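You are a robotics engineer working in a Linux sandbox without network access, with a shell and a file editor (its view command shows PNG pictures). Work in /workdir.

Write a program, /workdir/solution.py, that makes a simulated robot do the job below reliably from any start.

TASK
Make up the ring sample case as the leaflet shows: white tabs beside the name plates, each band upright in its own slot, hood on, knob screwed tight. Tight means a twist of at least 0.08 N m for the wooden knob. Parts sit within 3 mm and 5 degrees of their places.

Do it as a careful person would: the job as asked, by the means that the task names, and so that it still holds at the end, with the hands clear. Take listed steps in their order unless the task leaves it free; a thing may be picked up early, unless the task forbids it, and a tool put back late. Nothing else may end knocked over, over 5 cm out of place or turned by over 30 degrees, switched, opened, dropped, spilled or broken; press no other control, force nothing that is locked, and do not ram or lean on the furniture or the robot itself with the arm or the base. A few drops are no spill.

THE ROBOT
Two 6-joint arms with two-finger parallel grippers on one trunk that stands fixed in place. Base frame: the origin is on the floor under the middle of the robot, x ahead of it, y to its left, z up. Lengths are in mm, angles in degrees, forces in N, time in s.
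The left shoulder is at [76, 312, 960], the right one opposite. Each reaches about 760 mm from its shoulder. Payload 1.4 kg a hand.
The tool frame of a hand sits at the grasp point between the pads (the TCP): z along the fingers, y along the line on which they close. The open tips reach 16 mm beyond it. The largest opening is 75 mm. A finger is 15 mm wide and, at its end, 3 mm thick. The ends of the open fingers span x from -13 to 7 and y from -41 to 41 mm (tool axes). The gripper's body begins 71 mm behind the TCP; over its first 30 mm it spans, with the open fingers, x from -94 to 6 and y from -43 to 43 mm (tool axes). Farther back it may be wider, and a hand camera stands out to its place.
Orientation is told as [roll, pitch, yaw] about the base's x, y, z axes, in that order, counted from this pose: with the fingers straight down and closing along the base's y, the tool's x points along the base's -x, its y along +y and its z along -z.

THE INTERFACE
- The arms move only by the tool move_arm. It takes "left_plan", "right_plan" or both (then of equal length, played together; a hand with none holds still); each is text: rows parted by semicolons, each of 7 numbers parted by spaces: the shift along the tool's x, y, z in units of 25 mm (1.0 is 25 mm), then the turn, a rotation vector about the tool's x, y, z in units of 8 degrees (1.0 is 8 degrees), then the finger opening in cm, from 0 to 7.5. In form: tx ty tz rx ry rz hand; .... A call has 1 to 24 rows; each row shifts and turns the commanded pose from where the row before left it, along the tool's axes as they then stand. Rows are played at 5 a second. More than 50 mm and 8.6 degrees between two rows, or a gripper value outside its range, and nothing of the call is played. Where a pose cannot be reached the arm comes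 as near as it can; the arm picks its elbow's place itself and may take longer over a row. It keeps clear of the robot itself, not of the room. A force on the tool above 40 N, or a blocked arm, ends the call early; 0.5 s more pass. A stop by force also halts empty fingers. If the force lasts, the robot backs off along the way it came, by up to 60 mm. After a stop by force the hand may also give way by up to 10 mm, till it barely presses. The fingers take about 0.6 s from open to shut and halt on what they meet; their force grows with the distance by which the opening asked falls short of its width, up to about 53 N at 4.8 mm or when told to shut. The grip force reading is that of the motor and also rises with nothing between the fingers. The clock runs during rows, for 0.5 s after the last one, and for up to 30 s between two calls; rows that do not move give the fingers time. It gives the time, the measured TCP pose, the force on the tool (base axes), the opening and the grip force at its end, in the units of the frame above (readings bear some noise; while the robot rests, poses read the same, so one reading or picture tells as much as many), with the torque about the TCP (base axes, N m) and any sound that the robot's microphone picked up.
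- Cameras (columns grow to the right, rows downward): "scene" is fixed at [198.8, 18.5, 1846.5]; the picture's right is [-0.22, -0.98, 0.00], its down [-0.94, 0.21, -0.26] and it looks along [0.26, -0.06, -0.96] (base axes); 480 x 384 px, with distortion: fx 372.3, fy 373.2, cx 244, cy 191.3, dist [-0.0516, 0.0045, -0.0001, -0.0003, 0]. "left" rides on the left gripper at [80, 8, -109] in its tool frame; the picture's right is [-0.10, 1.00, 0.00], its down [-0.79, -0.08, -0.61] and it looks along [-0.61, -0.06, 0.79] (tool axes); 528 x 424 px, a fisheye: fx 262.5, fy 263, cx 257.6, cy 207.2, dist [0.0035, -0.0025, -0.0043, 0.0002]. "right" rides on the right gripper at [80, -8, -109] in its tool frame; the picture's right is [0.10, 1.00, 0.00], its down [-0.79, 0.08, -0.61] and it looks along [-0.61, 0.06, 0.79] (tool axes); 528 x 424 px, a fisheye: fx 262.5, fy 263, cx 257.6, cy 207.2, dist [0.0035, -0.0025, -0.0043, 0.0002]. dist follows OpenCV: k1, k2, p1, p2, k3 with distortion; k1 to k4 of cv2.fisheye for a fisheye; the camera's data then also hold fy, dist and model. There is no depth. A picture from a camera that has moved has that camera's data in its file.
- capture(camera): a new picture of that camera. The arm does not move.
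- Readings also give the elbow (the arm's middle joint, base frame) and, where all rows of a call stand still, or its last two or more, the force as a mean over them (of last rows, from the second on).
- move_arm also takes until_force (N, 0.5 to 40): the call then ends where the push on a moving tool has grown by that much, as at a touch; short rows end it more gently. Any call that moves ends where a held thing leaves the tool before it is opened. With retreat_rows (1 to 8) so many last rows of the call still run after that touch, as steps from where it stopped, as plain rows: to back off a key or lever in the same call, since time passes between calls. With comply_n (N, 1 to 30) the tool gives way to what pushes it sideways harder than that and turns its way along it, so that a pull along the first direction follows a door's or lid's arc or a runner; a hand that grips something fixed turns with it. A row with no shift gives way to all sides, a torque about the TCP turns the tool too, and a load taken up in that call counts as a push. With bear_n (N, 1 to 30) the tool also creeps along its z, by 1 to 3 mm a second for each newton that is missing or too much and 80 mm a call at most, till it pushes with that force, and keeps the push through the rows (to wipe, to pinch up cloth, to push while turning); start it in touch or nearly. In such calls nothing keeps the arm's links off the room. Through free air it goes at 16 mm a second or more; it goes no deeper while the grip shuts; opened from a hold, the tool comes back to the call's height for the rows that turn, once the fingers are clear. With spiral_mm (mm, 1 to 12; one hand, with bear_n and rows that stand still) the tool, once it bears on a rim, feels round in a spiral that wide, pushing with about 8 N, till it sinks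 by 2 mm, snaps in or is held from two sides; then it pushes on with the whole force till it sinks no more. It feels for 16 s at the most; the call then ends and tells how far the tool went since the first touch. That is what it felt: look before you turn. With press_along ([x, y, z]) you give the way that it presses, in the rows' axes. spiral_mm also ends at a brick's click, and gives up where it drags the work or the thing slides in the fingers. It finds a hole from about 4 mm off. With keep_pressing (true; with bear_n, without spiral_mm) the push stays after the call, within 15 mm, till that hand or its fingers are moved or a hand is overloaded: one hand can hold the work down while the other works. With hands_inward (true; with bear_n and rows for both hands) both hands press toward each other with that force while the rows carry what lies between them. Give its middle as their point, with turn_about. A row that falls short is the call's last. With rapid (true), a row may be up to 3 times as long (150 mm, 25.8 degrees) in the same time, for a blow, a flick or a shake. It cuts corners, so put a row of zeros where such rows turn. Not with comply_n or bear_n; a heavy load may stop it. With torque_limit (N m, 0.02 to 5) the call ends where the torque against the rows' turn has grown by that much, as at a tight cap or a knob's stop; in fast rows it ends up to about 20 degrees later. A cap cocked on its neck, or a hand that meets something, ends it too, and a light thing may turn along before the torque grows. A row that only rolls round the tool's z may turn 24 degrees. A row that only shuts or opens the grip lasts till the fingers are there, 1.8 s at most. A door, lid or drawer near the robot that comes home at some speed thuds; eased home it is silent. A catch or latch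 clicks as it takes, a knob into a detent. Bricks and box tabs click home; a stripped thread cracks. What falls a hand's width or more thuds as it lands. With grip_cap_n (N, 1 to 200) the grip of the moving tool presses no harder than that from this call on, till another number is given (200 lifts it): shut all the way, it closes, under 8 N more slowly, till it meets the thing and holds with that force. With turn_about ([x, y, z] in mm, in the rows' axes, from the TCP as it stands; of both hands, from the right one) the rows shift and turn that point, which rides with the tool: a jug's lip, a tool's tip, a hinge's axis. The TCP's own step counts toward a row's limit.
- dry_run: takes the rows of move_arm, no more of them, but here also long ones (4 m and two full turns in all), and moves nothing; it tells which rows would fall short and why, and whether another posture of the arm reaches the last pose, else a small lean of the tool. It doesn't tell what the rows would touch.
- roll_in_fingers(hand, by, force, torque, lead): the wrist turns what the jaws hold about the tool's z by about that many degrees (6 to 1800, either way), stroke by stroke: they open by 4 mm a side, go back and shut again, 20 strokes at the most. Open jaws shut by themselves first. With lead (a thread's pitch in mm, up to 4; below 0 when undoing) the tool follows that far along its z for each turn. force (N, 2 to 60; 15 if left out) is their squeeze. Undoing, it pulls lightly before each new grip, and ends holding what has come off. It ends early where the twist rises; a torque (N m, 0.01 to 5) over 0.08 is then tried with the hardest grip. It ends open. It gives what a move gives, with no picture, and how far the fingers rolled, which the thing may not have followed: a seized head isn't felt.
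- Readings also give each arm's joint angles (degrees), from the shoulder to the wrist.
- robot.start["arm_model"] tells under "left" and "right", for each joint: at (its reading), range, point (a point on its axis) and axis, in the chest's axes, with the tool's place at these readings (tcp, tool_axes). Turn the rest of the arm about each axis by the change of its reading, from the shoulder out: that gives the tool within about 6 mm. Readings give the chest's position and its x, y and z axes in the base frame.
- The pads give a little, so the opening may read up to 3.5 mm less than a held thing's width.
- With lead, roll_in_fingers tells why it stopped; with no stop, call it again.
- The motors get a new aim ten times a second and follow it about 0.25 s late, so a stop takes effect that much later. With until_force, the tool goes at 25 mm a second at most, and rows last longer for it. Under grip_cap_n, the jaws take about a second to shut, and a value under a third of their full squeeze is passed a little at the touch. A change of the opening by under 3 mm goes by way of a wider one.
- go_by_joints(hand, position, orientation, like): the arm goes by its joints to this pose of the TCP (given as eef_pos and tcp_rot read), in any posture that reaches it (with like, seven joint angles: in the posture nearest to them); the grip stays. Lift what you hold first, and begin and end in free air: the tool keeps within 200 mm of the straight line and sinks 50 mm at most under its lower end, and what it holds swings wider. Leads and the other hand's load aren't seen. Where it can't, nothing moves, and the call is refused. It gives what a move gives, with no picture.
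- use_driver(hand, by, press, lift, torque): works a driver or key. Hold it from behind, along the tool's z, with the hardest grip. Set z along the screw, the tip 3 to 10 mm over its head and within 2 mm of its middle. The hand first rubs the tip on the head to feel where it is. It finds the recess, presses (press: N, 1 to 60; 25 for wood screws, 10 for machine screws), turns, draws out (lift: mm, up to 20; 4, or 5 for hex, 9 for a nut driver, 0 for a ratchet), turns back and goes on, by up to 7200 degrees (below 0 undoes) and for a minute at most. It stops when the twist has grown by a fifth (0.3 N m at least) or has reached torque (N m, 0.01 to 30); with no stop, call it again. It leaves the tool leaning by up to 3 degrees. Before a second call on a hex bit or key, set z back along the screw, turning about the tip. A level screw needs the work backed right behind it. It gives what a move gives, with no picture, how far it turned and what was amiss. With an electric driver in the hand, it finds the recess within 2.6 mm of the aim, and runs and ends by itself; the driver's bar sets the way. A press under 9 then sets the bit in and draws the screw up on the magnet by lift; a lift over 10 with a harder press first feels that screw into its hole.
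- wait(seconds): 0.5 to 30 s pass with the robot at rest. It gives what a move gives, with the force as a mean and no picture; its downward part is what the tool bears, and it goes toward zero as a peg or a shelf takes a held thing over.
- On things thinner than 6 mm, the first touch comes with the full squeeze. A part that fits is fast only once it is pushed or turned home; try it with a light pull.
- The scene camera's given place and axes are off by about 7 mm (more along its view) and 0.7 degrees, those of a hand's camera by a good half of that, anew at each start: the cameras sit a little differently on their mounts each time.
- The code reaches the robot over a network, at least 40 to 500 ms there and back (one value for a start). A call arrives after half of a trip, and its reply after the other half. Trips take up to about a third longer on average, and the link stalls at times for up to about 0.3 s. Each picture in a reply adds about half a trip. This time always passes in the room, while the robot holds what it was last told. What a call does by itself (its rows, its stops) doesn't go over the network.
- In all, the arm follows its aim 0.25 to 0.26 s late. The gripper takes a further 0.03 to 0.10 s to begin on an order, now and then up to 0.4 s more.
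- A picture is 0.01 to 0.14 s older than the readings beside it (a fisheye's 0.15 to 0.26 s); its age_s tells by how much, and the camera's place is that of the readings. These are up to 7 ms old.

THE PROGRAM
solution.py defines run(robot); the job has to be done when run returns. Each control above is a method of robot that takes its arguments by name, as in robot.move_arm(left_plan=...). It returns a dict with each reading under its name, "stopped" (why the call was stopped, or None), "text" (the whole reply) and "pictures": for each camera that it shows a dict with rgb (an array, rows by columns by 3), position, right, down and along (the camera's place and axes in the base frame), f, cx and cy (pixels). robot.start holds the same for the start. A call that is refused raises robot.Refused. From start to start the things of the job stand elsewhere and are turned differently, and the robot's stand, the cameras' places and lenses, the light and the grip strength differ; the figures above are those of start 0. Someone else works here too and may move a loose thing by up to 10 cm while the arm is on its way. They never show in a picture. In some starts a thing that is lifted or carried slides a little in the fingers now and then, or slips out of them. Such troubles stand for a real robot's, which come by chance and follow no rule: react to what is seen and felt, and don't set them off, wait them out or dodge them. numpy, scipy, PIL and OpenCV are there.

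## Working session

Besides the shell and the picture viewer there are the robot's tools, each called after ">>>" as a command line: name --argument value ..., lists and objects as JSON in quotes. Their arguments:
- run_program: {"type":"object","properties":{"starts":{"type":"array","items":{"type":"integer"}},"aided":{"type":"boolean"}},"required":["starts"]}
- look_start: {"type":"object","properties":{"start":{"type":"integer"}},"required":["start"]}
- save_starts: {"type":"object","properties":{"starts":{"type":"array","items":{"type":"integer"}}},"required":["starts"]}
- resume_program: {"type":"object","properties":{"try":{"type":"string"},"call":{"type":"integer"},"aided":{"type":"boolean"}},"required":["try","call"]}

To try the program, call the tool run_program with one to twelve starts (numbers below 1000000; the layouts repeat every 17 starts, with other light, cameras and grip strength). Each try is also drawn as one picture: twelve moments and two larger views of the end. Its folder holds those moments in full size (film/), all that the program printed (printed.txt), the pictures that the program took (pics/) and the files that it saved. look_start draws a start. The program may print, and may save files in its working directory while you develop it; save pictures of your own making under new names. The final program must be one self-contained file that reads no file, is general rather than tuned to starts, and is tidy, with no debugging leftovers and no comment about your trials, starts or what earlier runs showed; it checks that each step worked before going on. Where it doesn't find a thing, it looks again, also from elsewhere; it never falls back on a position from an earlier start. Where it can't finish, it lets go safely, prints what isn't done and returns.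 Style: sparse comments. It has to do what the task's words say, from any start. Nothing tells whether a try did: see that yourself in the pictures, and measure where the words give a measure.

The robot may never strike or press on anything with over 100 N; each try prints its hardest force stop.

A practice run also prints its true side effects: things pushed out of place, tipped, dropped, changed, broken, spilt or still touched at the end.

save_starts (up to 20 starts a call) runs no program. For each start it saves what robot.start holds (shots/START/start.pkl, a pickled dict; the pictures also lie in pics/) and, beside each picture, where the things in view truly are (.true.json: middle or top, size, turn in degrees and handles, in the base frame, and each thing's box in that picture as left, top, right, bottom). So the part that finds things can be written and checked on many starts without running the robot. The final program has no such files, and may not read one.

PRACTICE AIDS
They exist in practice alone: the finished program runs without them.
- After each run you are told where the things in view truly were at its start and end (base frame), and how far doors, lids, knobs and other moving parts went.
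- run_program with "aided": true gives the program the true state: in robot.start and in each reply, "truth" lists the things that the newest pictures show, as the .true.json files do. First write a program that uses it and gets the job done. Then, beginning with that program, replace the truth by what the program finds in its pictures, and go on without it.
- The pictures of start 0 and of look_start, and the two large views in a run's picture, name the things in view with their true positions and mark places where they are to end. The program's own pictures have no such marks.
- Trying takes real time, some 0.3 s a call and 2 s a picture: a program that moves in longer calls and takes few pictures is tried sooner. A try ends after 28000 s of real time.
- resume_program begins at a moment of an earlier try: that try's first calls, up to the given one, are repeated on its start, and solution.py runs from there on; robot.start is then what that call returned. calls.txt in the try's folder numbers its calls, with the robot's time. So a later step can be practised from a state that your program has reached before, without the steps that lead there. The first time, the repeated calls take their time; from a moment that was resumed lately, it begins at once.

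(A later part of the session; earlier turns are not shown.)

```bash
cd /workdir; cat src/job.py
```

```text
# ----------------------------------------------------------------- the job

SURVEY = [(310, 330, -10, 0), (310, 230, -10, 0), (290, 80, -10, -15)]
FURTHER_SURVEY = [(250, 200, 0, -30), (250, 400, 0, 20), (500, 400, -35, 10), (500, 230, -35, -10), (440, 40, -35, -35)]
LOOKOUTS = [(0, 0, 0), (0, 0, 80), (-130, 130, 0), (-130, -130, 0), (120, 130, 0), (120, -130, 0), (0, 330, 0), (0, -330, 0)]
IN_SEAT, SEATED = [1, 1, 1.5, 2, 2, 2], [2, 2, 2.2, 4, 4, 4]
TIGHT = 0.18


class Job:
    def __init__(self, robot):
        self.robot, self.bench = robot, Bench()
        self.arms = [Arm(robot, self.bench.world, side) for side in SHOULDER]
        self.busy, self.direct = None, True
        self.contents = [*self.bench.bars.values(), *self.bench.plates, *self.bench.bands]
        self.todo = [*self.contents, self.bench.hood, self.bench.knob]

    # Getting about

    def park(self, arm):
        posture = np.array([np.sign(SHOULDER[arm.side][1]) * 45, 0, 100, 75, 0, 0])
        arm.drive(Room(self.bench, arm.held).path(arm, arm.pose_at(posture)))

    def travel(self, arm, target):
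        """Go to a pose over whatever lies on the way; tells whether the hand got there."""
        if self.busy not in (None, arm):
            self.park(self.busy)
        self.busy = arm
        for _ in range(2):
            arm.drive(Room(self.bench, arm.held).path(arm, target))
            arm.resync()
            if np.linalg.norm(difference(arm.within_reach(target), arm.pose)[:3]) < 12:
                return True
        return False

    def approach(self, arm, tool):
        """Travel to above a pose, high enough to clear a thing that someone may have moved there."""
        lowest = apply(tool @ arm.held.local, arm.held.shape.vertices) if arm.held else apply(tool, FINGER_OUTLINE)
        if not self.travel(arm, raised(tool, max(SKYLINE + 16 - lowest[:, 2].min(), 22))):
            raise Mishap("the %s hand did not get where it was sent" % arm.side)

    def overlook(self, arm, x, y, pitch, yaw):
        mirror = np.sign(SHOULDER[arm.side][1])
        self.travel(arm, pose([x, mirror * y, 980], from_rpy([0, pitch, mirror * yaw])))

    def view(self, arm, point, distance, turn=0.0, slant=8):
        """Bring the hand's camera above a point, so that the fingers do not hide it."""
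        offset = pose([0.25 * distance - 80, 0, 110 - distance])
        for lean in range(slant, -30, -6):
            T = arm.within_reach(pose(point, rz(arm.bearing(point) + turn) @ ry(-lean) @ DOWN) @ offset, point)
            if body_clearance(T) > 15:
                break
        arm.opening = arm.opening if arm.held else 75.0
        self.travel(arm, T)

    def face(self, arm, point, distance, T):
        """View a point at a slant, along the y of a pose."""
        self.view(arm, point, distance, (heading(T[:, 1:]) - arm.bearing(point) + 90) % 180 - 90, 34)

    def nearest_arm(self, point):
        return min(self.arms, key=lambda arm: np.linalg.norm(point - SHOULDER[arm.side]) - 120 * (arm is self.busy))

    # Finding things

    def survey(self):
        for arm in self.arms[::-1]:
            pictures = []
            for place, opening in zip(SURVEY, (75.0, 50.0, 75.0)):
                arm.opening = opening
                self.overlook(arm, *place)
                pictures.append(arm.capture())
            arm.mount = find_mount(arm.side, pictures)
            for place in SURVEY[::-1] + FURTHER_SURVEY[3:4]:
                self.overlook(arm, *place)
                self.bench.scan(arm)
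                arm.opening = 0.0
        for body in self.bench.large:
            self.find(body)
        for store in self.bench.stores:
            store.assign()

    def find(self, body):
        for place in SURVEY[2:] + FURTHER_SURVEY + SURVEY[:2]:
            for arm in sorted(self.arms, key=lambda arm: arm is not self.busy):
                if body.known:
                    return
                if arm.held is not self.bench.hood:
                    self.overlook(arm, *place)
                    self.bench.scan(arm)
        if not body.known:
            raise Unable("the %s was not found" % body.name)

    def confirm(self, arm, body, *others):
        """Look at a body; if the thing on the table that carries it has gone, find that again."""
        root, before = body.carriers[-1], body.pose
        picture, seen = self.bench.look(arm, body, *others)
        gone = root in self.bench.large and not any(root in other.carriers for other in seen)
        if gone:
            if arm.held is self.bench.hood:
                arm = self.arms[arm is self.arms[0]]
            for distance, turn in ((230, 0), (300, 60)):
                self.view(arm, root.middle, distance, turn)
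                if root in self.bench.look(arm, root)[1]:
                    break
            else:
                root.forget()
                self.recover(root) if isinstance(root, Part) else self.find(root)
        change = difference(body.pose, before)
        if gone or np.linalg.norm(change[:3]) > 25 or np.linalg.norm(change[3:]) > 10:
            raise Mishap("the %s was not where it had been" % root.name)
        return picture, seen

    def examine(self, part, T):
        """Look from three sides for a part near a pose, and take in how it lies; false if it is not there."""
        bench, point, clues = self.bench, apply(T, part.shape.middle), []
        arm, distance = self.nearest_arm(point), 170 + 0.6 * part.shape.radius
        seat = part.rest if part.parent is part.holder else part.seat
        part.forget()
        for turn in (70, -70, 0):
            if turn or abs(T[2, 1]) > 0.8:
                self.view(arm, point, distance, turn)
            else:
                self.face(arm, point, distance, T)
            clues.append(bench.clue(arm, bench.look(arm)[0], part))
            if len(clues) > 1:
                T, clarity, seated = best_pose(clues, bench.relief(), T, part.shape.radius + 15, part.holder.pose @ seat)
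                if clarity < 0.08 * len(clues):
                    return False
        if part in bench.plates:
            T = right_way_up(clues, T)
        if seated and (T[2, 2] > 0.9 or part not in bench.plates):
            part.put(part.holder, seat, IN_SEAT)
        else:
            part.put(None, T, [1, 1, 1, 1.5, 1.5, 1.5])
            bench.world.tie(arm, part)
        return True

    def recover(self, part):
        """Search for a part that has fallen or gone, beginning where it was last."""
        bench, dismissed = self.bench, []
        for dx, dy, turn in LOOKOUTS:
            near = pose(np.clip(part.last[:3, 3] + [dx, dy, 0], [260, -480, 0], [620, 560, TABLE]), part.last[:3, :3])
            arm = self.nearest_arm(near[:3, 3])
            self.view(arm, near[:3, 3], 290, turn)
            overview = bench.clue(arm, bench.look(arm)[0], part)
            for _ in range(3):
                overview.dismiss(dismissed)
                T, clarity, _ = best_pose([overview], bench.relief(), near, 230, part.goal)
                if clarity < 0.15:
                    break
                if self.examine(part, T):
                    return
                dismissed.append(apply(T, part.shape.middle))
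        if part not in bench.large:
            raise Unable("the %s was not found" % part.name)
        self.find(part)

    def take_stock(self, store):
        """Tell by their colour and width which parts stand in the slots."""
        for turn in (0, 70, -70, 30, -30, 0, 50):
            arm = self.nearest_arm(store.body.middle)
            self.view(arm, store.body.middle, 190, turn)
            with suppress(Mishap):
                store.study(self.confirm(arm, store.body)[0], arm.camera)
            if store.looks.min() >= 2:
                return store.assign()
        raise Unable("the parts on the %s could not be told apart" % store.body.name)

    # Moving parts

    def pick(self, part):
        arm, grip, self.direct = Route(self.bench, self.arms, part).pickup()

        def tool(height):
            return raised(part.pose @ grip.tool, height)

        opening = arm.opening = Room(self.bench, part).opening(tool(0), grip.width, np.minimum(grip.margin, (24, 16, 10)))
        self.approach(arm, tool(10))
        self.confirm(arm, part)
        arm.glide(tool(18))
        arm.settle(tool(18), [3, 2, 4, 2, 2, 2])
        arm.glide(tool(3))
        self.confirm(arm, part)
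        arm.settle(tool(0), [1, 0.6, 0.8, 1, 1, 1])
        if grip.edgewise:
            arm.glide(tool(-1.5), step=1, push=1.0)
        if np.linalg.norm(difference(tool(0), arm.pose)[:3]) < 6:
            arm.fingers(0, grip_cap_n=part.kind.force)
        felt = arm.gap + (1.3 if part.kind.force > 50 else 0.35)
        if abs(felt - grip.width) > 1.25 + 0.04 * grip.width:
            arm.fingers(opening)
            arm.glide(tool(32))
            store = next((store for store in self.bench.stores if store.body is part.parent), None)
            store.felt(part, felt) if store and 1.5 < felt < 10 else part.forget()
            raise Mishap("the fingers felt %.1f mm instead of the %s" % (felt, part.name))
        self.hold(arm, part, grip)
        arm.glide(raised(arm.pose, 30))

    def hold(self, arm, part, grip):
        """The pads square the part to themselves; along them, it stays as it was."""
        miss = inv(arm.pose) @ part.pose @ grip.tool
        tip = np.array([0, 0, TIP])
        rest = pose((apply(miss, tip) - tip) * [1, 0, 1]) @ about(tip, ry(rotvec(miss[:3, :3])[1])) @ inv(grip.tool)
        part.put(arm, rest, part.play(rest, 1.0))
        arm.held, arm.held_width = part, arm.gap

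    def release(self, arm, parent, rest, sigma):
        part, arm.held = arm.held, None
        arm.relax()
        arm.fingers(Room(self.bench, part).opening(arm.pose, arm.gap, (18, 12, 7)))
        part.put(parent, rest, sigma)
        arm.glide(raised(arm.pose, 32))

    def set_down(self, arm):
        """Stand the held part on a free spot of the table."""
        part = arm.held
        stop = Route(self.bench, self.arms, part).stop(arm)

        def tool(height):
            return raised(stop, height) @ inv(part.local)

        self.approach(arm, tool(0))
        self.watch(arm, 1.0)
        if Room(self.bench, part).distance(apply(stop, part.shape.lattice), floor=0).min() < 6:
            raise Mishap("the spot for the %s is no longer free" % part.name)
        arm.glide(tool(7), step=5)
        self.watch(arm, 0.3)
        arm.settle(tool(5), [4, 4, 1.5, 0.7, 0.7, 0.7])
        arm.glide(raised(arm.pose, tool(1.5)[2, 3] - arm.pose[2, 3]), step=1.5)
        self.release(arm, None, shifted(stop, (part.middle - apply(stop, part.shape.middle)) * [1, 1, 0]), planar(2, 2))
        self.bench.world.tie(arm, part)
        self.confirm(arm, part) if part.shape.radius > 40 else self.examine(part, part.pose)

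    def watch(self, arm, slide, *others):
        """Look at the held part, which may have slid by about so many mm."""
        part = arm.held
        part.loosen(part.play(part.local, slide))
        return part in (self.confirm(arm, *others, part) if others else self.bench.look(arm, part))[1]

    def insert(self, arm):
        """Bring the held part over its seat and let it sink in; gives the seat as the part lies in it, if it went in."""
        part = arm.held
        kind, holder = part.kind, part.holder
        seats = part.seat @ kind.twins
        cost = effort(arm, Room(self.bench, part), pose(2 * UP) @ holder.pose @ seats @ inv(part.local), arm.gap, 1.5 * kind.lean + 2)
        if part is self.bench.knob:
            cost += 0.3 * np.minimum(np.roll(cost, 5) + np.roll(cost, 10), 150)
        seat = seats[cost.argmin()]
        if not np.isfinite(cost.min()) or not clear_of_robot(arm, holder.pose @ seat @ inv(part.local)):
            return None

        def tool(height):
            mouth = apply(holder.pose @ part.seat, [0, 0, part.shape.lo[2] + kind.rim - 2])
            return arm.within_reach(raised(holder.pose @ seat, height) @ inv(part.local), mouth)

        def height():
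            return part.pose[2, 3] - (holder.pose @ seat)[2, 3]

        def home():
            foot = apply(inv(holder.pose @ part.seat) @ part.pose @ inv(seat) @ part.seat, [0, 0, part.shape.lo[2] + 3])
            return height() < 4.5 and abs(foot[1]) < 2 and abs(foot[0]) < 2 + 0.3 * kind.rim

        self.approach(arm, tool(0))
        self.watch(arm, 2.5, holder)
        for attempt in range(4):
            arm.glide(tool(kind.rim + 4), step=5)
            arm.settle(tool(kind.rim + 3), [1, 1, 1, 0.6, 0.6, 0.6])
            for _ in range(3):
                self.watch(arm, 0.5, holder)
                moved = np.linalg.norm(difference(tool(kind.rim + 2), arm.pose)[:2])
                arm.settle(tool(kind.rim + 2), [0.4, 0.3, 1, 0.6, 0.6, 0.3])
                if moved < 1.5:
                    break
            arm.glide(tool(kind.rim - 3), step=2, push=1.5)
            if height() < kind.rim - 1:
                arm.glide(tool(-1.5), step=2.5, push=2.0)
            self.watch(arm, 0.5, holder)
            if not home():
                arm.relax()
                arm.play([arm.aim] * 2, bear_n=5, spiral_mm=3, press_along=(-arm.pose[2, :3]).tolist())
                self.watch(arm, 1.5, holder)
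            if home():
                return seat
            arm.glide(raised(arm.pose, 8))
            arm.resync()
        return None

    def deliver(self, arm):
        part = arm.held
        seat = self.insert(arm) if self.direct else None
        if seat is None:
            part.distrust += 70 * self.direct * (np.abs(part.kind.widths - arm.gap) < 4)
            self.direct = False
            return self.set_down(arm)
        if part is self.bench.knob:
            self.stroke(arm)
        self.release(arm, part.holder, seat, IN_SEAT)

    def shows_seated(self, arm, parts):
        """Those of the parts whose edges clearly show them in their seats."""
        seen = self.confirm(arm, parts[0].holder, *parts)[1]
        return [part for part in parts if seen.get(part, 0) > 0.42 and np.all(np.abs(difference(part.local, part.rest)) < SEATED)]

    def install(self, part):
        """Take whichever step is next for the part, till it is seen in its seat."""
        for _ in range(30):
            try:
                if not part.known:
                    self.recover(part)
                elif part.parent in self.arms:
                    self.deliver(part.parent)
                elif part.parent is not part.holder:
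                    self.pick(part)
                elif self.shows_seated(self.busy, [part]) or self.examine(part, part.pose) and part.parent is part.holder:
                    return self.tighten() if part is self.bench.knob else None
            except Mishap as mishap:
                print("Trying again:", mishap)
        raise Unable("the %s could not be put in its place" % part.name)

    def inspect(self):
        """Before the hood goes on, see that everything is still in its seat."""
        case, doubtful = self.bench.case, list(self.contents)
        for turn in (0, 90, 45):
            arm = self.nearest_arm(case.middle)
            self.face(arm, case.middle, 190, case.pose @ pose(R=rz(turn)))
            with suppress(Mishap):
                seated = self.shows_seated(arm, doubtful)
                doubtful = [part for part in doubtful if part not in seated]
            if not doubtful:
                break
        for part in doubtful:
            self.install(part)

    # The knob

    def sweep(self, arm, tool, step):
        """The tool's poses as it turns about the stud, as far as the arm can follow."""
        stud = self.bench.hood.pose[:3, 3]
        tools = np.array([about(stud, rz(step * k)) @ tool for k in range(55)])
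        able = np.isfinite(effort(arm, None, tools, 0, 0.5)) & (np.abs(arm.solve(tools)[0][:, 5]) < 106)
        return tools[:1 + np.argmin(np.append(able[1:], False))]

    def stroke(self, arm, angle=360):
        """Turn the knob between the fingers clockwise; gives the angle by which the hand turned."""
        start = arm.pose
        tools = self.sweep(arm, start, -4)[:1 + angle // 4]
        arm.drive([arm.joints_for(raised(T, -k / 90)) for k, T in enumerate(tools)], push=1.0)
        return (heading(start) - heading(arm.pose) + 20) % 360 - 20

    def twist_felt(self, arm):
        return np.mean([self.robot.wait(seconds=0.5)[arm.side + "_moment"][2] for _ in range(4)])

    def knob_grip(self):
        """The hand and its pose about the knob's foot from which it can turn the farthest."""
        foot, options = apply(self.bench.hood.pose, [0, 0, COLLAR]), []
        for arm in self.arms:
            for grip, *_ in grips([0, 0, 16.5], 8, 26, [rz(arm.bearing(foot))], (0, -5, -10, -15, -20))[::3]:
                tools = self.sweep(arm, self.sweep(arm, shifted(grip, foot), 4)[-1], -4)
                options.append((len(tools) - 80 * (1 + grip[2, 2]) + 4 * (arm is self.busy), arm, tools[min(2, len(tools) - 1)]))
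        _, arm, grip = max(options, key=first)
        return arm, shifted(grip, -foot)

    def tighten(self):
        """Run the knob down with a light grip, then turn it with a firmer one till the fingers slip on it."""
        knob, hood = self.bench.knob, self.bench.hood
        arm, grip = self.knob_grip()
        left, forces, proofs = knob.local[2, 3] - COLLAR, [24, 24, 24, 32, 32, 45, 45], 0

        def tool(height):
            return shifted(grip, apply(hood.pose, [0, 0, COLLAR + max(left, 0) + height]))

        arm.opening = 50.0
        self.approach(arm, tool(8))
        for _ in range(45):
            knob.put(hood, pose([0, 0, COLLAR + max(left, 0)]), [0.5, 0.5, 3, 0, 0, 0])
            if knob in self.confirm(arm, knob)[1]:
                left += 0.3 * (knob.local[2, 3] - COLLAR - max(left, 0))
            if proofs == 2 or not forces:
                break
            arm.glide(tool(0))
            arm.settle(tool(0), [0.5, 0.5, 1, 0.7, 0.7, 2])
            arm.fingers(0, grip_cap_n=forces.pop(0) if left < -0.5 else KNOB_KIND.force)
            if arm.gap < 22:
                arm.fingers(50.0)
                knob.forget()
                raise Mishap("the knob is not on the stud")
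            angle = self.stroke(arm, 28 if left < -0.5 else 360)
            if left >= -0.5:
                left -= angle / 360
            elif self.twist_felt(arm) > TIGHT:
                proofs += 1
            else:
                left, proofs = 0.0, 0
            arm.fingers(50.0)
            arm.drive([arm.joints_for(T) for T in self.sweep(arm, tool(4), -8)[int(max(angle, 0) / 8)::-1]])
            arm.resync()
        arm.glide(raised(arm.pose, 40))
        if proofs < 2:
            raise Unable("the knob is not tight")

    # The whole

    def work(self):
        while self.todo:
            for store in self.bench.stores:
                if self.todo[0] in store.parts and not store.looks.any():
                    self.take_stock(store)
            if self.todo[0] is self.bench.hood:
                self.inspect()
            self.install(self.todo[0])
            self.todo.pop(0)

    def withdraw(self):
        for arm in self.arms:
            with suppress(Mishap, Unable):
                if arm.held:
                    self.set_down(arm)
        if self.busy:
            self.park(self.busy)


def run(robot):
    job = Job(robot)
    try:
        job.survey()
        job.work()
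    except Unable as trouble:
        print("Stopped: %s. Not done: %s." % (trouble, ", ".join(part.name for part in job.todo)))
    job.withdraw()
```

```bash
cd /workdir; cat src/plan.py src/arm.py
```

```text
# ---------------------------------------------------------------- planning
# Points on the hand, in tool axes, with the room that each needs; a finger's y counts from its pad.

FINGER_POINTS = np.array([[-3, 0, 16.8, 0], [-3, 2.5, 16.8, 0], [7.9, 0, 12.5, 0], [7.9, 2.5, 12.5, 0], [-10, 2, 9, 0],
                          [-17, 3, 1, 0], [8, 4, 0, 0], [-25, 3, -8, 1], [-33, 3, -16, 1], [-41, 3, -25, 1],
                          [-49, 3, -33, 2], [8, 7, -15, 1], [8, 14, -33, 2], [8, 23, -52, 4], [-70, 10, -50, 5],
                          [-92, 15, -68, 6]], float)
HAND_POINTS = np.vstack([FINGER_POINTS, FINGER_POINTS * [1, -1, 1, 1], [[84, 0, -114, 23], [-44, 0, -166, 55]],
                         [[x, y, z, 5] for x in (-94, 6) for y in (-43, 43) for z in (-71, -101)]])
HAND_SIDES = np.repeat([0.5, -0.5, 0], [len(FINGER_POINTS), len(FINGER_POINTS), 10])
HAND_BALLS = np.vstack([np.insert(corners((-74, -48, -71), (-4, 48, -20)), 3, 15, 1), np.insert(corners((-74, -48, -54), (-4, 48, -37)), 3, 15, 1),
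                        [[89, 0, -112, 16], [-44, 0, -166, 42]]])
SKYLINE = TABLE + 38
STOP_COST = 140
ROBOT_BOXES = np.array([[(-100, -400, 800), (162, 400, 847)], [(0, 255, 800), (108, 345, 1000)], [(0, -345, 800), (108, -255, 1000)]])


def box_distance(points, lo, hi):
    outside = np.maximum(lo - points, points - hi)
    return np.linalg.norm(np.maximum(outside, 0), axis=-1) + np.minimum(outside.max(-1), 0)


def body_clearance(tools):
    """How far the hand stays from the robot's own shelf and arm bases."""
    balls = carried(tools, HAND_BALLS[:, :3])
    return (np.min([box_distance(balls, *box) for box in ROBOT_BOXES], 0) - HAND_BALLS[:, 3]).min(-1)


def clear_of_robot(arm, tool):
    return body_clearance(tool) > 25 or arm.clears_body(tool)


class Room:
    """The things that a hand has to keep clear of."""

    def __init__(self, bench, without=None):
        self.boxes = [(body.pose, solid) for body in bench.world.bodies if body.known and without not in body.carriers
                      for solid in body.shape.solids]
        self.bare = bench.table
        self.back = np.where(self.bare, GROUND[..., 0], 500).max(0)

    def distance(self, points, floor=TABLE):
        """How far points are from everything; behind the bare table, the leaflet may rise."""
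        x, y, z = np.moveaxis(points, -1, 0)
        nearest = np.minimum(z - floor, (z - TABLE - 2 * (x - 12 - np.interp(y, GROUND[0, :, 1], self.back))) / 2.2)
        for T, box in self.boxes:
            near = box_distance(points, *np.percentile(apply(T, box.vertices), [0, 100], axis=0)) < 50
            nearest[near] = np.minimum(nearest[near], box_distance(apply(inv(T), points[near]), box.lo, box.hi))
        return nearest

    def clearance(self, tools, openings, floor=TABLE):
        points = HAND_POINTS[:, :3] + (np.asarray(openings)[..., None] * HAND_SIDES)[..., None] * [0, 1, 0]
        return (self.distance(carried(tools, points), floor) - HAND_POINTS[:, 3]).min(-1)

    def opening(self, tool, width, margins):
        """The widest of the openings that leaves the fingers room."""
        openings = np.minimum(width + np.array(margins), 75)
        return float(openings[np.argmax(np.minimum(self.clearance(raised(tool, 2), openings), 2))])

    def spots(self, shape, stance, near):
        """Poses on the bare table with room around them, at several places not far from a point."""
        inland = ndimage.distance_transform_edt(self.bare) * GROUND_STEP - 10
        cells = GROUND[inland > 25]
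        space = np.minimum(self.distance(cells + 10 * UP, floor=0), on_ground(inland, cells))
        cells = cells[space > 28][np.argsort((np.linalg.norm(cells - near, axis=1) - 3 * np.minimum(space, 50))[space > 28])]
        stance = shifted(stance, -np.append(apply(stance, shape.middle)[:2], apply(stance, shape.vertices)[:, 2].min()))
        found = []
        while len(cells) and len(found) < 120:
            poses = np.array([pose(cells[0], rz(turn + 7 * len(cells))) @ stance for turn in range(0, 360, 30)])
            points = carried(poses, shape.lattice)
            poses = poses[np.minimum(self.distance(points, floor=0), on_ground(inland, points)).min(1) > 14]
            found += list(poses)
            cells = cells[np.linalg.norm(cells - cells[0], axis=1) > 15 + 3 * len(poses)]
        return found

    def path(self, arm, target):
        """Postures that lead to the target, lifted as far as the things on the way demand."""
        start, end = arm.links, arm.joints_for(target)
        a, b = arm.pose[:3, 3], arm.pose_at(end)[:3, 3]
        count = int(max(np.linalg.norm(b - a) / 34, np.abs(end - start).max() / 14)) + 2
        shares = np.linspace(0, 1, count)
        line = [pose(a + t * (b - a), arm.pose_at(start + t * (end - start))[:3, :3]) for t in shares]

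        def gap(T):
            T = arm.within_reach(T)
            gaps = [self.clearance(T, arm.gap if arm.held else arm.opening, SKYLINE), body_clearance(T)]
            if arm.held:
                gaps.append(self.distance(apply(T @ arm.held.local, arm.held.shape.lattice), SKYLINE).min())
            return min(gaps)

        wanted = np.minimum(16, 1 + np.minimum(shares, 1 - shares) * count * 14)
        lifts = [next((h for h in range(0, 160, 10) if gap(raised(T, h)) >= need), 160) for T, need in zip(line, wanted)]
        lifts = ndimage.maximum_filter1d(lifts, 3)
        line = [raised(T, h) for T, h in zip(line, lifts)][0 if lifts[0] else 1:] + ([target] if lifts[-1] else [])
        return [arm.joints_for(T) for T in line]


def effort(arm, room, tools, widths, most_lean):
    """How awkward tool poses are for the arm; infinite where they are out of reach or blocked."""
    q, lean = arm.solve(tools)
    tilt = np.degrees(np.arccos(np.clip(-tools[..., 2, 2], -1, 1)))
    cost = (0.15 * tilt + 2 * np.maximum(tilt - 38, 0) + 1.5 * np.maximum(np.abs(q[..., 5]) - 100, 0)
            + np.maximum(lean + 6, 0) + 60 * (np.maximum(lean, 0) / most_lean) ** 2)
    able = (lean < most_lean) & (tilt < 70) & (np.abs(q[..., 5]) < Q_MAX[5] - 1) & (q > Q_MIN).all(-1) & (q[..., 2] < 160)
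    gap = np.minimum(body_clearance(tools[able]), body_clearance(pose(32 * UP) @ tools[able]))
    cost[able] += np.where(gap < -14, np.inf, 3 * np.maximum(14 - gap, 0))
    if room:
        gap = room.clearance(tools[able], np.broadcast_to(widths, able.shape)[able] + 8)
        cost[able] += np.where(gap < -1.6, np.inf, 12 * np.maximum(1.5 - gap, 0))
    return np.where(able, cost, np.inf)


class Route:
    """The ways to bring a part to its seat: directly, or by stops on the table where it is gripped anew."""

    def __init__(self, bench, arms, part):
        self.arms, self.part, self.kind, self.room = arms, part, part.kind, Room(bench, part)
        self.direct = self.efforts(part.goal, self.kind.lean)[0] + 3 * self.kind.costs + part.distrust

    def efforts(self, T, most_lean, every=1):
        """For each arm and grip, the least effort over the twins of the part at T, and the twin that gives it."""
        twins = self.kind.twins[::every]
        tools = T @ twins @ self.kind.tools[:, None]
        cost = np.array([effort(arm, self.room, tools, self.kind.widths[:, None], most_lean) for arm in self.arms])
        return cost.min(2), twins[cost.argmin(2)]

    @cached_property
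    def stops(self):
        """Places to set the part down, the cost of going on from each, and the cost by way of them for each arm and grip."""
        part = self.part
        stances = [rx(0), rx(90), rx(-90)][:1 if part.shape.radius > 40 or part.pose[2, 2] > 0.9 else 3]
        spots = [T for R in stances for T in self.room.spots(part.shape, pose(R=R), (part.middle + [360, 0, TABLE]) / 2)]
        if not spots:
            raise Unable("there is no room to set the %s down" % part.name)
        stays = np.array([self.efforts(T, 1, 1 + len(self.kind.twins) // 30)[0] for T in spots])
        detour = np.inf
        for _ in range(3):
            onward = (stays + np.minimum(self.direct, detour)).min((1, 2))
            detour = STOP_COST + self.kind.costs + (stays + onward[:, None, None]).min(0)
        return np.array(spots), onward, detour

    def pickup(self):
        """The arm and grip to begin with, and whether they can go straight to the seat."""
        part = self.part
        picks, twins = self.efforts(part.pose, min(self.kind.lean + 3, 9))
        direct = picks + self.direct
        costs = direct if direct.min() < STOP_COST else np.minimum(direct, picks + self.stops[2])
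        for index in np.argsort(costs, axis=None)[:90:3]:
            i, k = np.unravel_index(index, costs.shape)
            grip = self.kind.grips[k]._replace(tool=twins[i, k] @ self.kind.tools[k])
            if np.isfinite(costs[i, k]) and clear_of_robot(self.arms[i], part.pose @ grip.tool):
                return self.arms[i], grip, costs[i, k] == direct[i, k]
        raise Unable("no hand can take the %s to its place" % part.name)

    def stop(self, arm):
        """Where to set down the part that the arm holds."""
        spots, onward, _ = self.stops
        poses = spots[:, None] @ self.kind.twins
        cost = effort(arm, self.room, pose(4 * UP) @ poses @ inv(self.part.local), arm.gap, 2) + onward[:, None]
        if not np.isfinite(cost.min()):
            raise Unable("the %s cannot be set down" % self.part.name)
        return poses[np.unravel_index(cost.argmin(), cost.shape)]


# -------------------------------------------------------------------- arms

BACKLASH = np.array([0.18, 0.08, 0.02, 0.05, 0.09, 0.06])
SLACK = np.array([0.6, 0.6, 0.6, 0.15, 0.15, 0.1])
WOBBLE = np.array([0.12, 0.06, 0.04, 0.06, 0.06, 0.06])
JOINT_GAIN = np.array([0, 0.011, 0.006, -0.008, -0.005, 0])
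MID_POSTURE = np.array([0, 45, 80, 55, 0, 0])
STIFFNESS = np.array([1.4, 1.4, 1.4, 0.175, 0.175, 0.175])
REST_SHARE = np.array([0.6, 0.3, 0.3, 0.4, 0.4, 0.4])
PULSE_SCATTER = np.array([0.15, 0.1, 0.12, 0.08, 0.06, 0.06])
WRIST_DELAY = np.array([0, 0, 0, 0.6, 0.6, 0.6])
JOINT_SETS = np.array([[k >> j & 1 for j in range(6)] for k in range(1, 64)], float)


class Mishap(Exception):
    """A step went wrong in a way that another try may put right."""


class Unable(Exception):
    """The job cannot be finished."""


def jacobian(side, q):
    T, points, axes = chain(side, q)
    return np.vstack([np.radians(np.cross(axes, T[:3, 3] - points).T), axes.T])


def difference(A, B):
    """Shift and turn, in base axes, that lead from B to A."""
    return np.append(A[:3, 3] - B[:3, 3], rotvec(A[:3, :3] @ B[:3, :3].T))


def friction(side, q):
    """The middle and the half width of the band by which a joint's aim may lead without moving it."""
    T, points, axes = chain(side, q)
    centres = np.vstack([(points[1:4] + points[2:5]) / 2, points[4], apply(T, [-35, 0, -100])])
    weights = np.outer([1.4, 1.0, 0.5, 0.4, 0.7], [0, 0, -9.81e-3])
    load = np.array([np.cross(centres - points[j], weights)[max(j - 1, 0):].sum(0) @ axes[j] for j in range(6)])
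    return load * [0, -0.02, -0.055, 0, -0.5, 0], [0.25, 0.1, 0.1, 0.5, 0.6, 0.55] + abs(load) * [0, 0.125, 0.15, 0.6, 0.6, 0]


class Arm:
    """One arm: its readings, the estimate of its true pose, and moves that allow for its joints' friction."""

    known = True

    def __init__(self, robot, world, side):
        self.robot, self.world, self.side = robot, world, side
        self.offsets = world.add([1.5, 0.8, 0.8, 2, 2.5, 2.5])
        self.gains = world.add([0.003, 0.005, 0.005, 0.005, 0.005, 0.001])
        self.base = world.add([3, 3, 2, 0.25, 0.25, 0])
        self.flange = world.add([1.5, 1.5, 1.5, 0.4, 0.4, 0.4])
        self.slack = world.add(SLACK)
        self.wobble = world.add(WOBBLE)
        self.mount = CAMERA_MOUNT[side]
        self.gain = np.ones(3)
        self.q, self.lag, self.stiction = None, np.zeros(6), np.zeros((3, 6))
        self.read(robot.start)
        self.aim, self.opening = self.q.copy(), 75.0
        self.held, self.held_width = None, 0.0

    def read(self, reply):
        joints = (np.delete(reply[self.side + "_joint angles"], 2) - JOINT_ZERO) * JOINT_SIGN[self.side]
        tool = pose(reply[self.side + "_eef_pos"], from_rpy(reply[self.side + "_tcp_rot"]))
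        J = jacobian(self.side, joints)
        noise = np.diag([9, 9, 9, 1.5, 1.5, 1.5])
        q = joints + J.T @ np.linalg.solve(J @ J.T + noise, difference(tool, forward(self.side, joints)))
        if self.q is not None:
            moved, strain = np.abs(q - self.q), q - self.aim
            floating = np.clip(self.lag - (q - self.q), -BACKLASH, BACKLASH) * np.where(moved > 0.1, 0.5, 1)
            self.lag = np.where(np.abs(strain) > 0.07, BACKLASH * np.sign(strain), floating)
            self.world.fade(self.slack, 0.97 * np.exp(-moved.sum() / 60), SLACK)
            self.world.fade(self.wobble, 0.9 * np.exp(-(moved / 0.2) ** 2), WOBBLE)
        self.q, self.reply, self.gap = q, reply, reply[self.side + "_finger_gap"]

    def _frames(self):
        x = self.world.x
        base = pose(SHOULDER[self.side]) @ twist(x[self.base]) @ pose(-SHOULDER[self.side])
        return base, twist(x[self.flange] + x[self.slack]), x[self.offsets], JOINT_GAIN + x[self.gains]

    def pose_at(self, q):
        base, flange, offsets, gains = self._frames()
        return base @ forward(self.side, q + offsets + gains * (q - MID_POSTURE)) @ flange

    def solve(self, T):
        base, flange, offsets, gains = self._frames()
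        q, lean = inverse(self.side, inv(base) @ T @ inv(flange))
        return (q - offsets + gains * MID_POSTURE) / (1 + gains), lean

    def within_reach(self, T, pivot=None):
        """The pose, leaned outward about the pivot or the fingertips as far as the arm's length demands."""
        pivot = apply(T, [0, 0, TIP]) if pivot is None else pivot
        axis, angle = np.cross(pivot - SHOULDER[self.side], UP), 0
        for _ in range(25):
            leaned = about(pivot, rot(axis, angle)) @ T
            last, angle = angle, np.clip(angle + 0.7 * self.solve(leaned)[1], 0, 55)
            if abs(angle - last) < 0.01:
                break
        return leaned

    def joints_for(self, T):
        return np.clip(self.solve(self.within_reach(T))[0], Q_MIN, Q_MAX)

    @property
    def links(self):
        return self.q + self.lag + self.world.x[self.wobble]

    @property
    def pose(self):
        return self.pose_at(self.links)

    @property
    def camera(self):
        return self.pose @ self.mount

    def bearing(self, point):
        x, y, _ = point - SHOULDER[self.side]
        return np.degrees(np.arctan2(y, x))

    def sensitivity(self):
        S = np.zeros((6, len(self.world.x)))
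        _, points, axes = chain(self.side, self.q + self.world.x[self.offsets])
        S[:, self.offsets] = S[:, self.wobble] = np.vstack([np.radians(np.cross(points, axes).T), axes.T])
        S[:, self.gains] = S[:, self.offsets] * (self.q - MID_POSTURE)
        S[:, self.base] = adjoint(pose(SHOULDER[self.side]))
        S[:, self.flange] = S[:, self.slack] = adjoint(self.pose)
        return S

    def capture(self):
        picture = Picture(self.robot.capture(camera=self.side)["pictures"][self.side])
        picture.gap = self.gap
        return picture

    def prepare(self, picture):
        mask_gripper(picture, self.mount)
        gain = table_gain(picture, self.camera)
        self.gain = self.gain if gain is None else gain
        picture.rgb = picture.rgb * self.gain.astype(np.float32)
        return picture

    def rows(self, aims):
        poses = [forward(self.side, aim) for aim in [self.aim] + aims]
        steps = [inv(a) @ b for a, b in zip(poses, poses[1:])]
        rows = [(*step[:3, 3] / 25, *rotvec(step[:3, :3]) / 8, self.opening / 10) for step in steps]
        return {self.side + "_plan": ";".join(" ".join("%.5f" % value for value in row) for row in rows)}

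    def clears_body(self, T):
        """Ask the robot whether the hand can come down to a pose without meeting the robot itself."""
        aims = [*np.linspace(self.aim, self.joints_for(shifted(T, [120, 0, 100])), 6)[1:]]
        aims += [self.joints_for(raised(T, height)) for height in (36, 18, 0)]
        text = self.robot.dry_run(**self.rows(aims))["text"]
        return "robot's body" not in text or not any(row in text.split("(")[0] for row in "678")

    def play(self, aims, **options):
        """Send joint aims as rows; false if the robot ended them early."""
        aims = [aim for a, b in zip([self.aim] + aims, aims) for aim in self.between(a, b, 49)]
        for k in range(0, len(aims), 24):
            rows, self.aim = self.rows(aims[k:k + 24]), aims[k:k + 24][-1]
            self.read(self.robot.move_arm(**rows, **options))
            ended = self.reply["stopped"] or "out of reach" in self.reply["text"] or "bear_n" in options
            if ended:
                self.aim = self.q.copy()
            if self.held and self.gap < 0.4 * self.held_width:
                part, self.held = self.held, None
                part.forget()
                raise Mishap("the %s slipped out of the fingers" % part.name)
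            if ended:
                return False
        return True

    def resync(self):
        """Rows are relative and the robot's aim creeps away from ours; this sets it anew."""
        T = forward(self.side, self.aim)
        try:
            self.read(self.robot.go_by_joints(hand=self.side, position=T[:3, 3].tolist(), like=self.reply[self.side + "_joint angles"],
                                              orientation=to_rpy(T[:3, :3]).tolist()))
        except self.robot.Refused:
            pass

    def between(self, start, end, stride=40.0):
        """Joint aims from start to end, at most `stride` mm and a row's turn apart."""
        count = 1
        while True:
            aims = [start + (end - start) * k / count for k in range(count + 1)]
            poses = [forward(self.side, aim) for aim in aims]
            steps = np.array([difference(a, b) for a, b in zip(poses, poses[1:])])
            worst = max(np.linalg.norm(steps[:, :3], axis=1).max() / stride, np.linalg.norm(steps[:, 3:], axis=1).max() / 8.4)
            if worst <= 1:
                return aims[1:]
            count = max(count + 1, int(count * worst))

    def leading(self, posture, sense, share=1.0):
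        """The aim that leads the joints through their backlash and a share of their friction band."""
        middle, band = friction(self.side, posture)
        return posture + middle + sense * (BACKLASH + share * band)

    def drive(self, postures, stride=40.0, push=0.0, **options):
        """Go through the postures, bearing down with `push` N more than the arm's own weight needs."""
        aims, q = [], self.links
        for posture in postures:
            sense = np.clip((posture - q) / 0.08, -1, 1)
            bearing = -push * np.degrees(jacobian(self.side, posture)[2]) / 1000 / STIFFNESS
            start = self.leading(q, sense)
            aims += ([] if aims else [start]) + self.between(start, self.leading(posture, sense) + bearing, stride)
            q = posture
        aims[1:-1] = [aim + WRIST_DELAY * (following - aim) for aim, following in zip(aims[1:], aims[2:])]
        return self.play(aims + aims[-1:] * 3 + ([] if push else [self.leading(q, sense, REST_SHARE)]), **options)

    def glide(self, target, step=8.0, **options):
        """Go straight to a pose nearby."""
        start, move = self.pose, difference(self.within_reach(target), self.pose)
        count = int(max(np.linalg.norm(move[:3]) / step, np.linalg.norm(move[3:]) / 5)) + 1
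        poses = [pose(start[:3, 3] + t * move[:3], from_rotvec(t * move[3:]) @ start[:3, :3])
                 for t in np.arange(1, count + 1) / count]
        return self.drive([self.joints_for(T) for T in poses], **options)

    def relax(self):
        self.play([self.q + friction(self.side, self.q)[0]])

    def nudge(self, step):
        """Turn joints by fractions of a degree, with one short pulse that just overcomes their friction."""
        start, band = self.links, friction(self.side, self.q)[1]
        sense = (np.sign(step) * (np.abs(step) > 0.02)).astype(int)
        kick = sense * (0.1 + self.stiction[sense, range(6)]) + step / 0.55
        peak = np.where(sense, self.leading(start, sense, 1.45) + kick, self.aim)
        before, after = (np.where(sense, self.leading(q, sense, REST_SHARE), self.aim) for q in (start, start + step))
        done = self.play([before, peak, after])
        short = sense * (start + step - self.links)
        self.stiction[sense, range(6)] += 0.8 * short + 0.08 * (short > 0.75 * np.abs(step))
        self.stiction = np.clip(self.stiction, -0.6 * band - 0.2, 0.5 * band + 0.3)
        return done

    def settle(self, target, tolerance, tries=8):
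        """Trim the tool's pose till its miss, in the target's axes, is within the tolerances."""
        target = self.within_reach(target)
        axes = np.kron(np.eye(2), target[:3, :3].T) / np.array(tolerance, float)[:, None]
        for _ in range(tries):
            miss = axes @ difference(target, self.pose)
            if np.abs(miss).max() < 1:
                return True
            J = (axes @ jacobian(self.side, self.q)) * JOINT_SETS[:, None]
            effect = np.sum(J ** 2, axis=1)
            H = J.transpose(0, 2, 1) @ J + (0.004 * effect + 0.02)[:, None] * np.eye(6)
            steps = np.linalg.solve(H, (miss @ J)[..., None])[..., 0]
            step = steps[np.argmin(effect @ PULSE_SCATTER ** 2 - np.sum(steps * (miss @ J), axis=1))]
            if not (self.nudge(step) if np.abs(step).max() < 1 else self.drive([self.links + step], stride=10)):
                return False
        return np.abs(axes @ difference(target, self.pose)).max() < 2

    def fingers(self, opening, **options):
        self.opening = opening
        return self.play([self.aim] * 2, **options)
```

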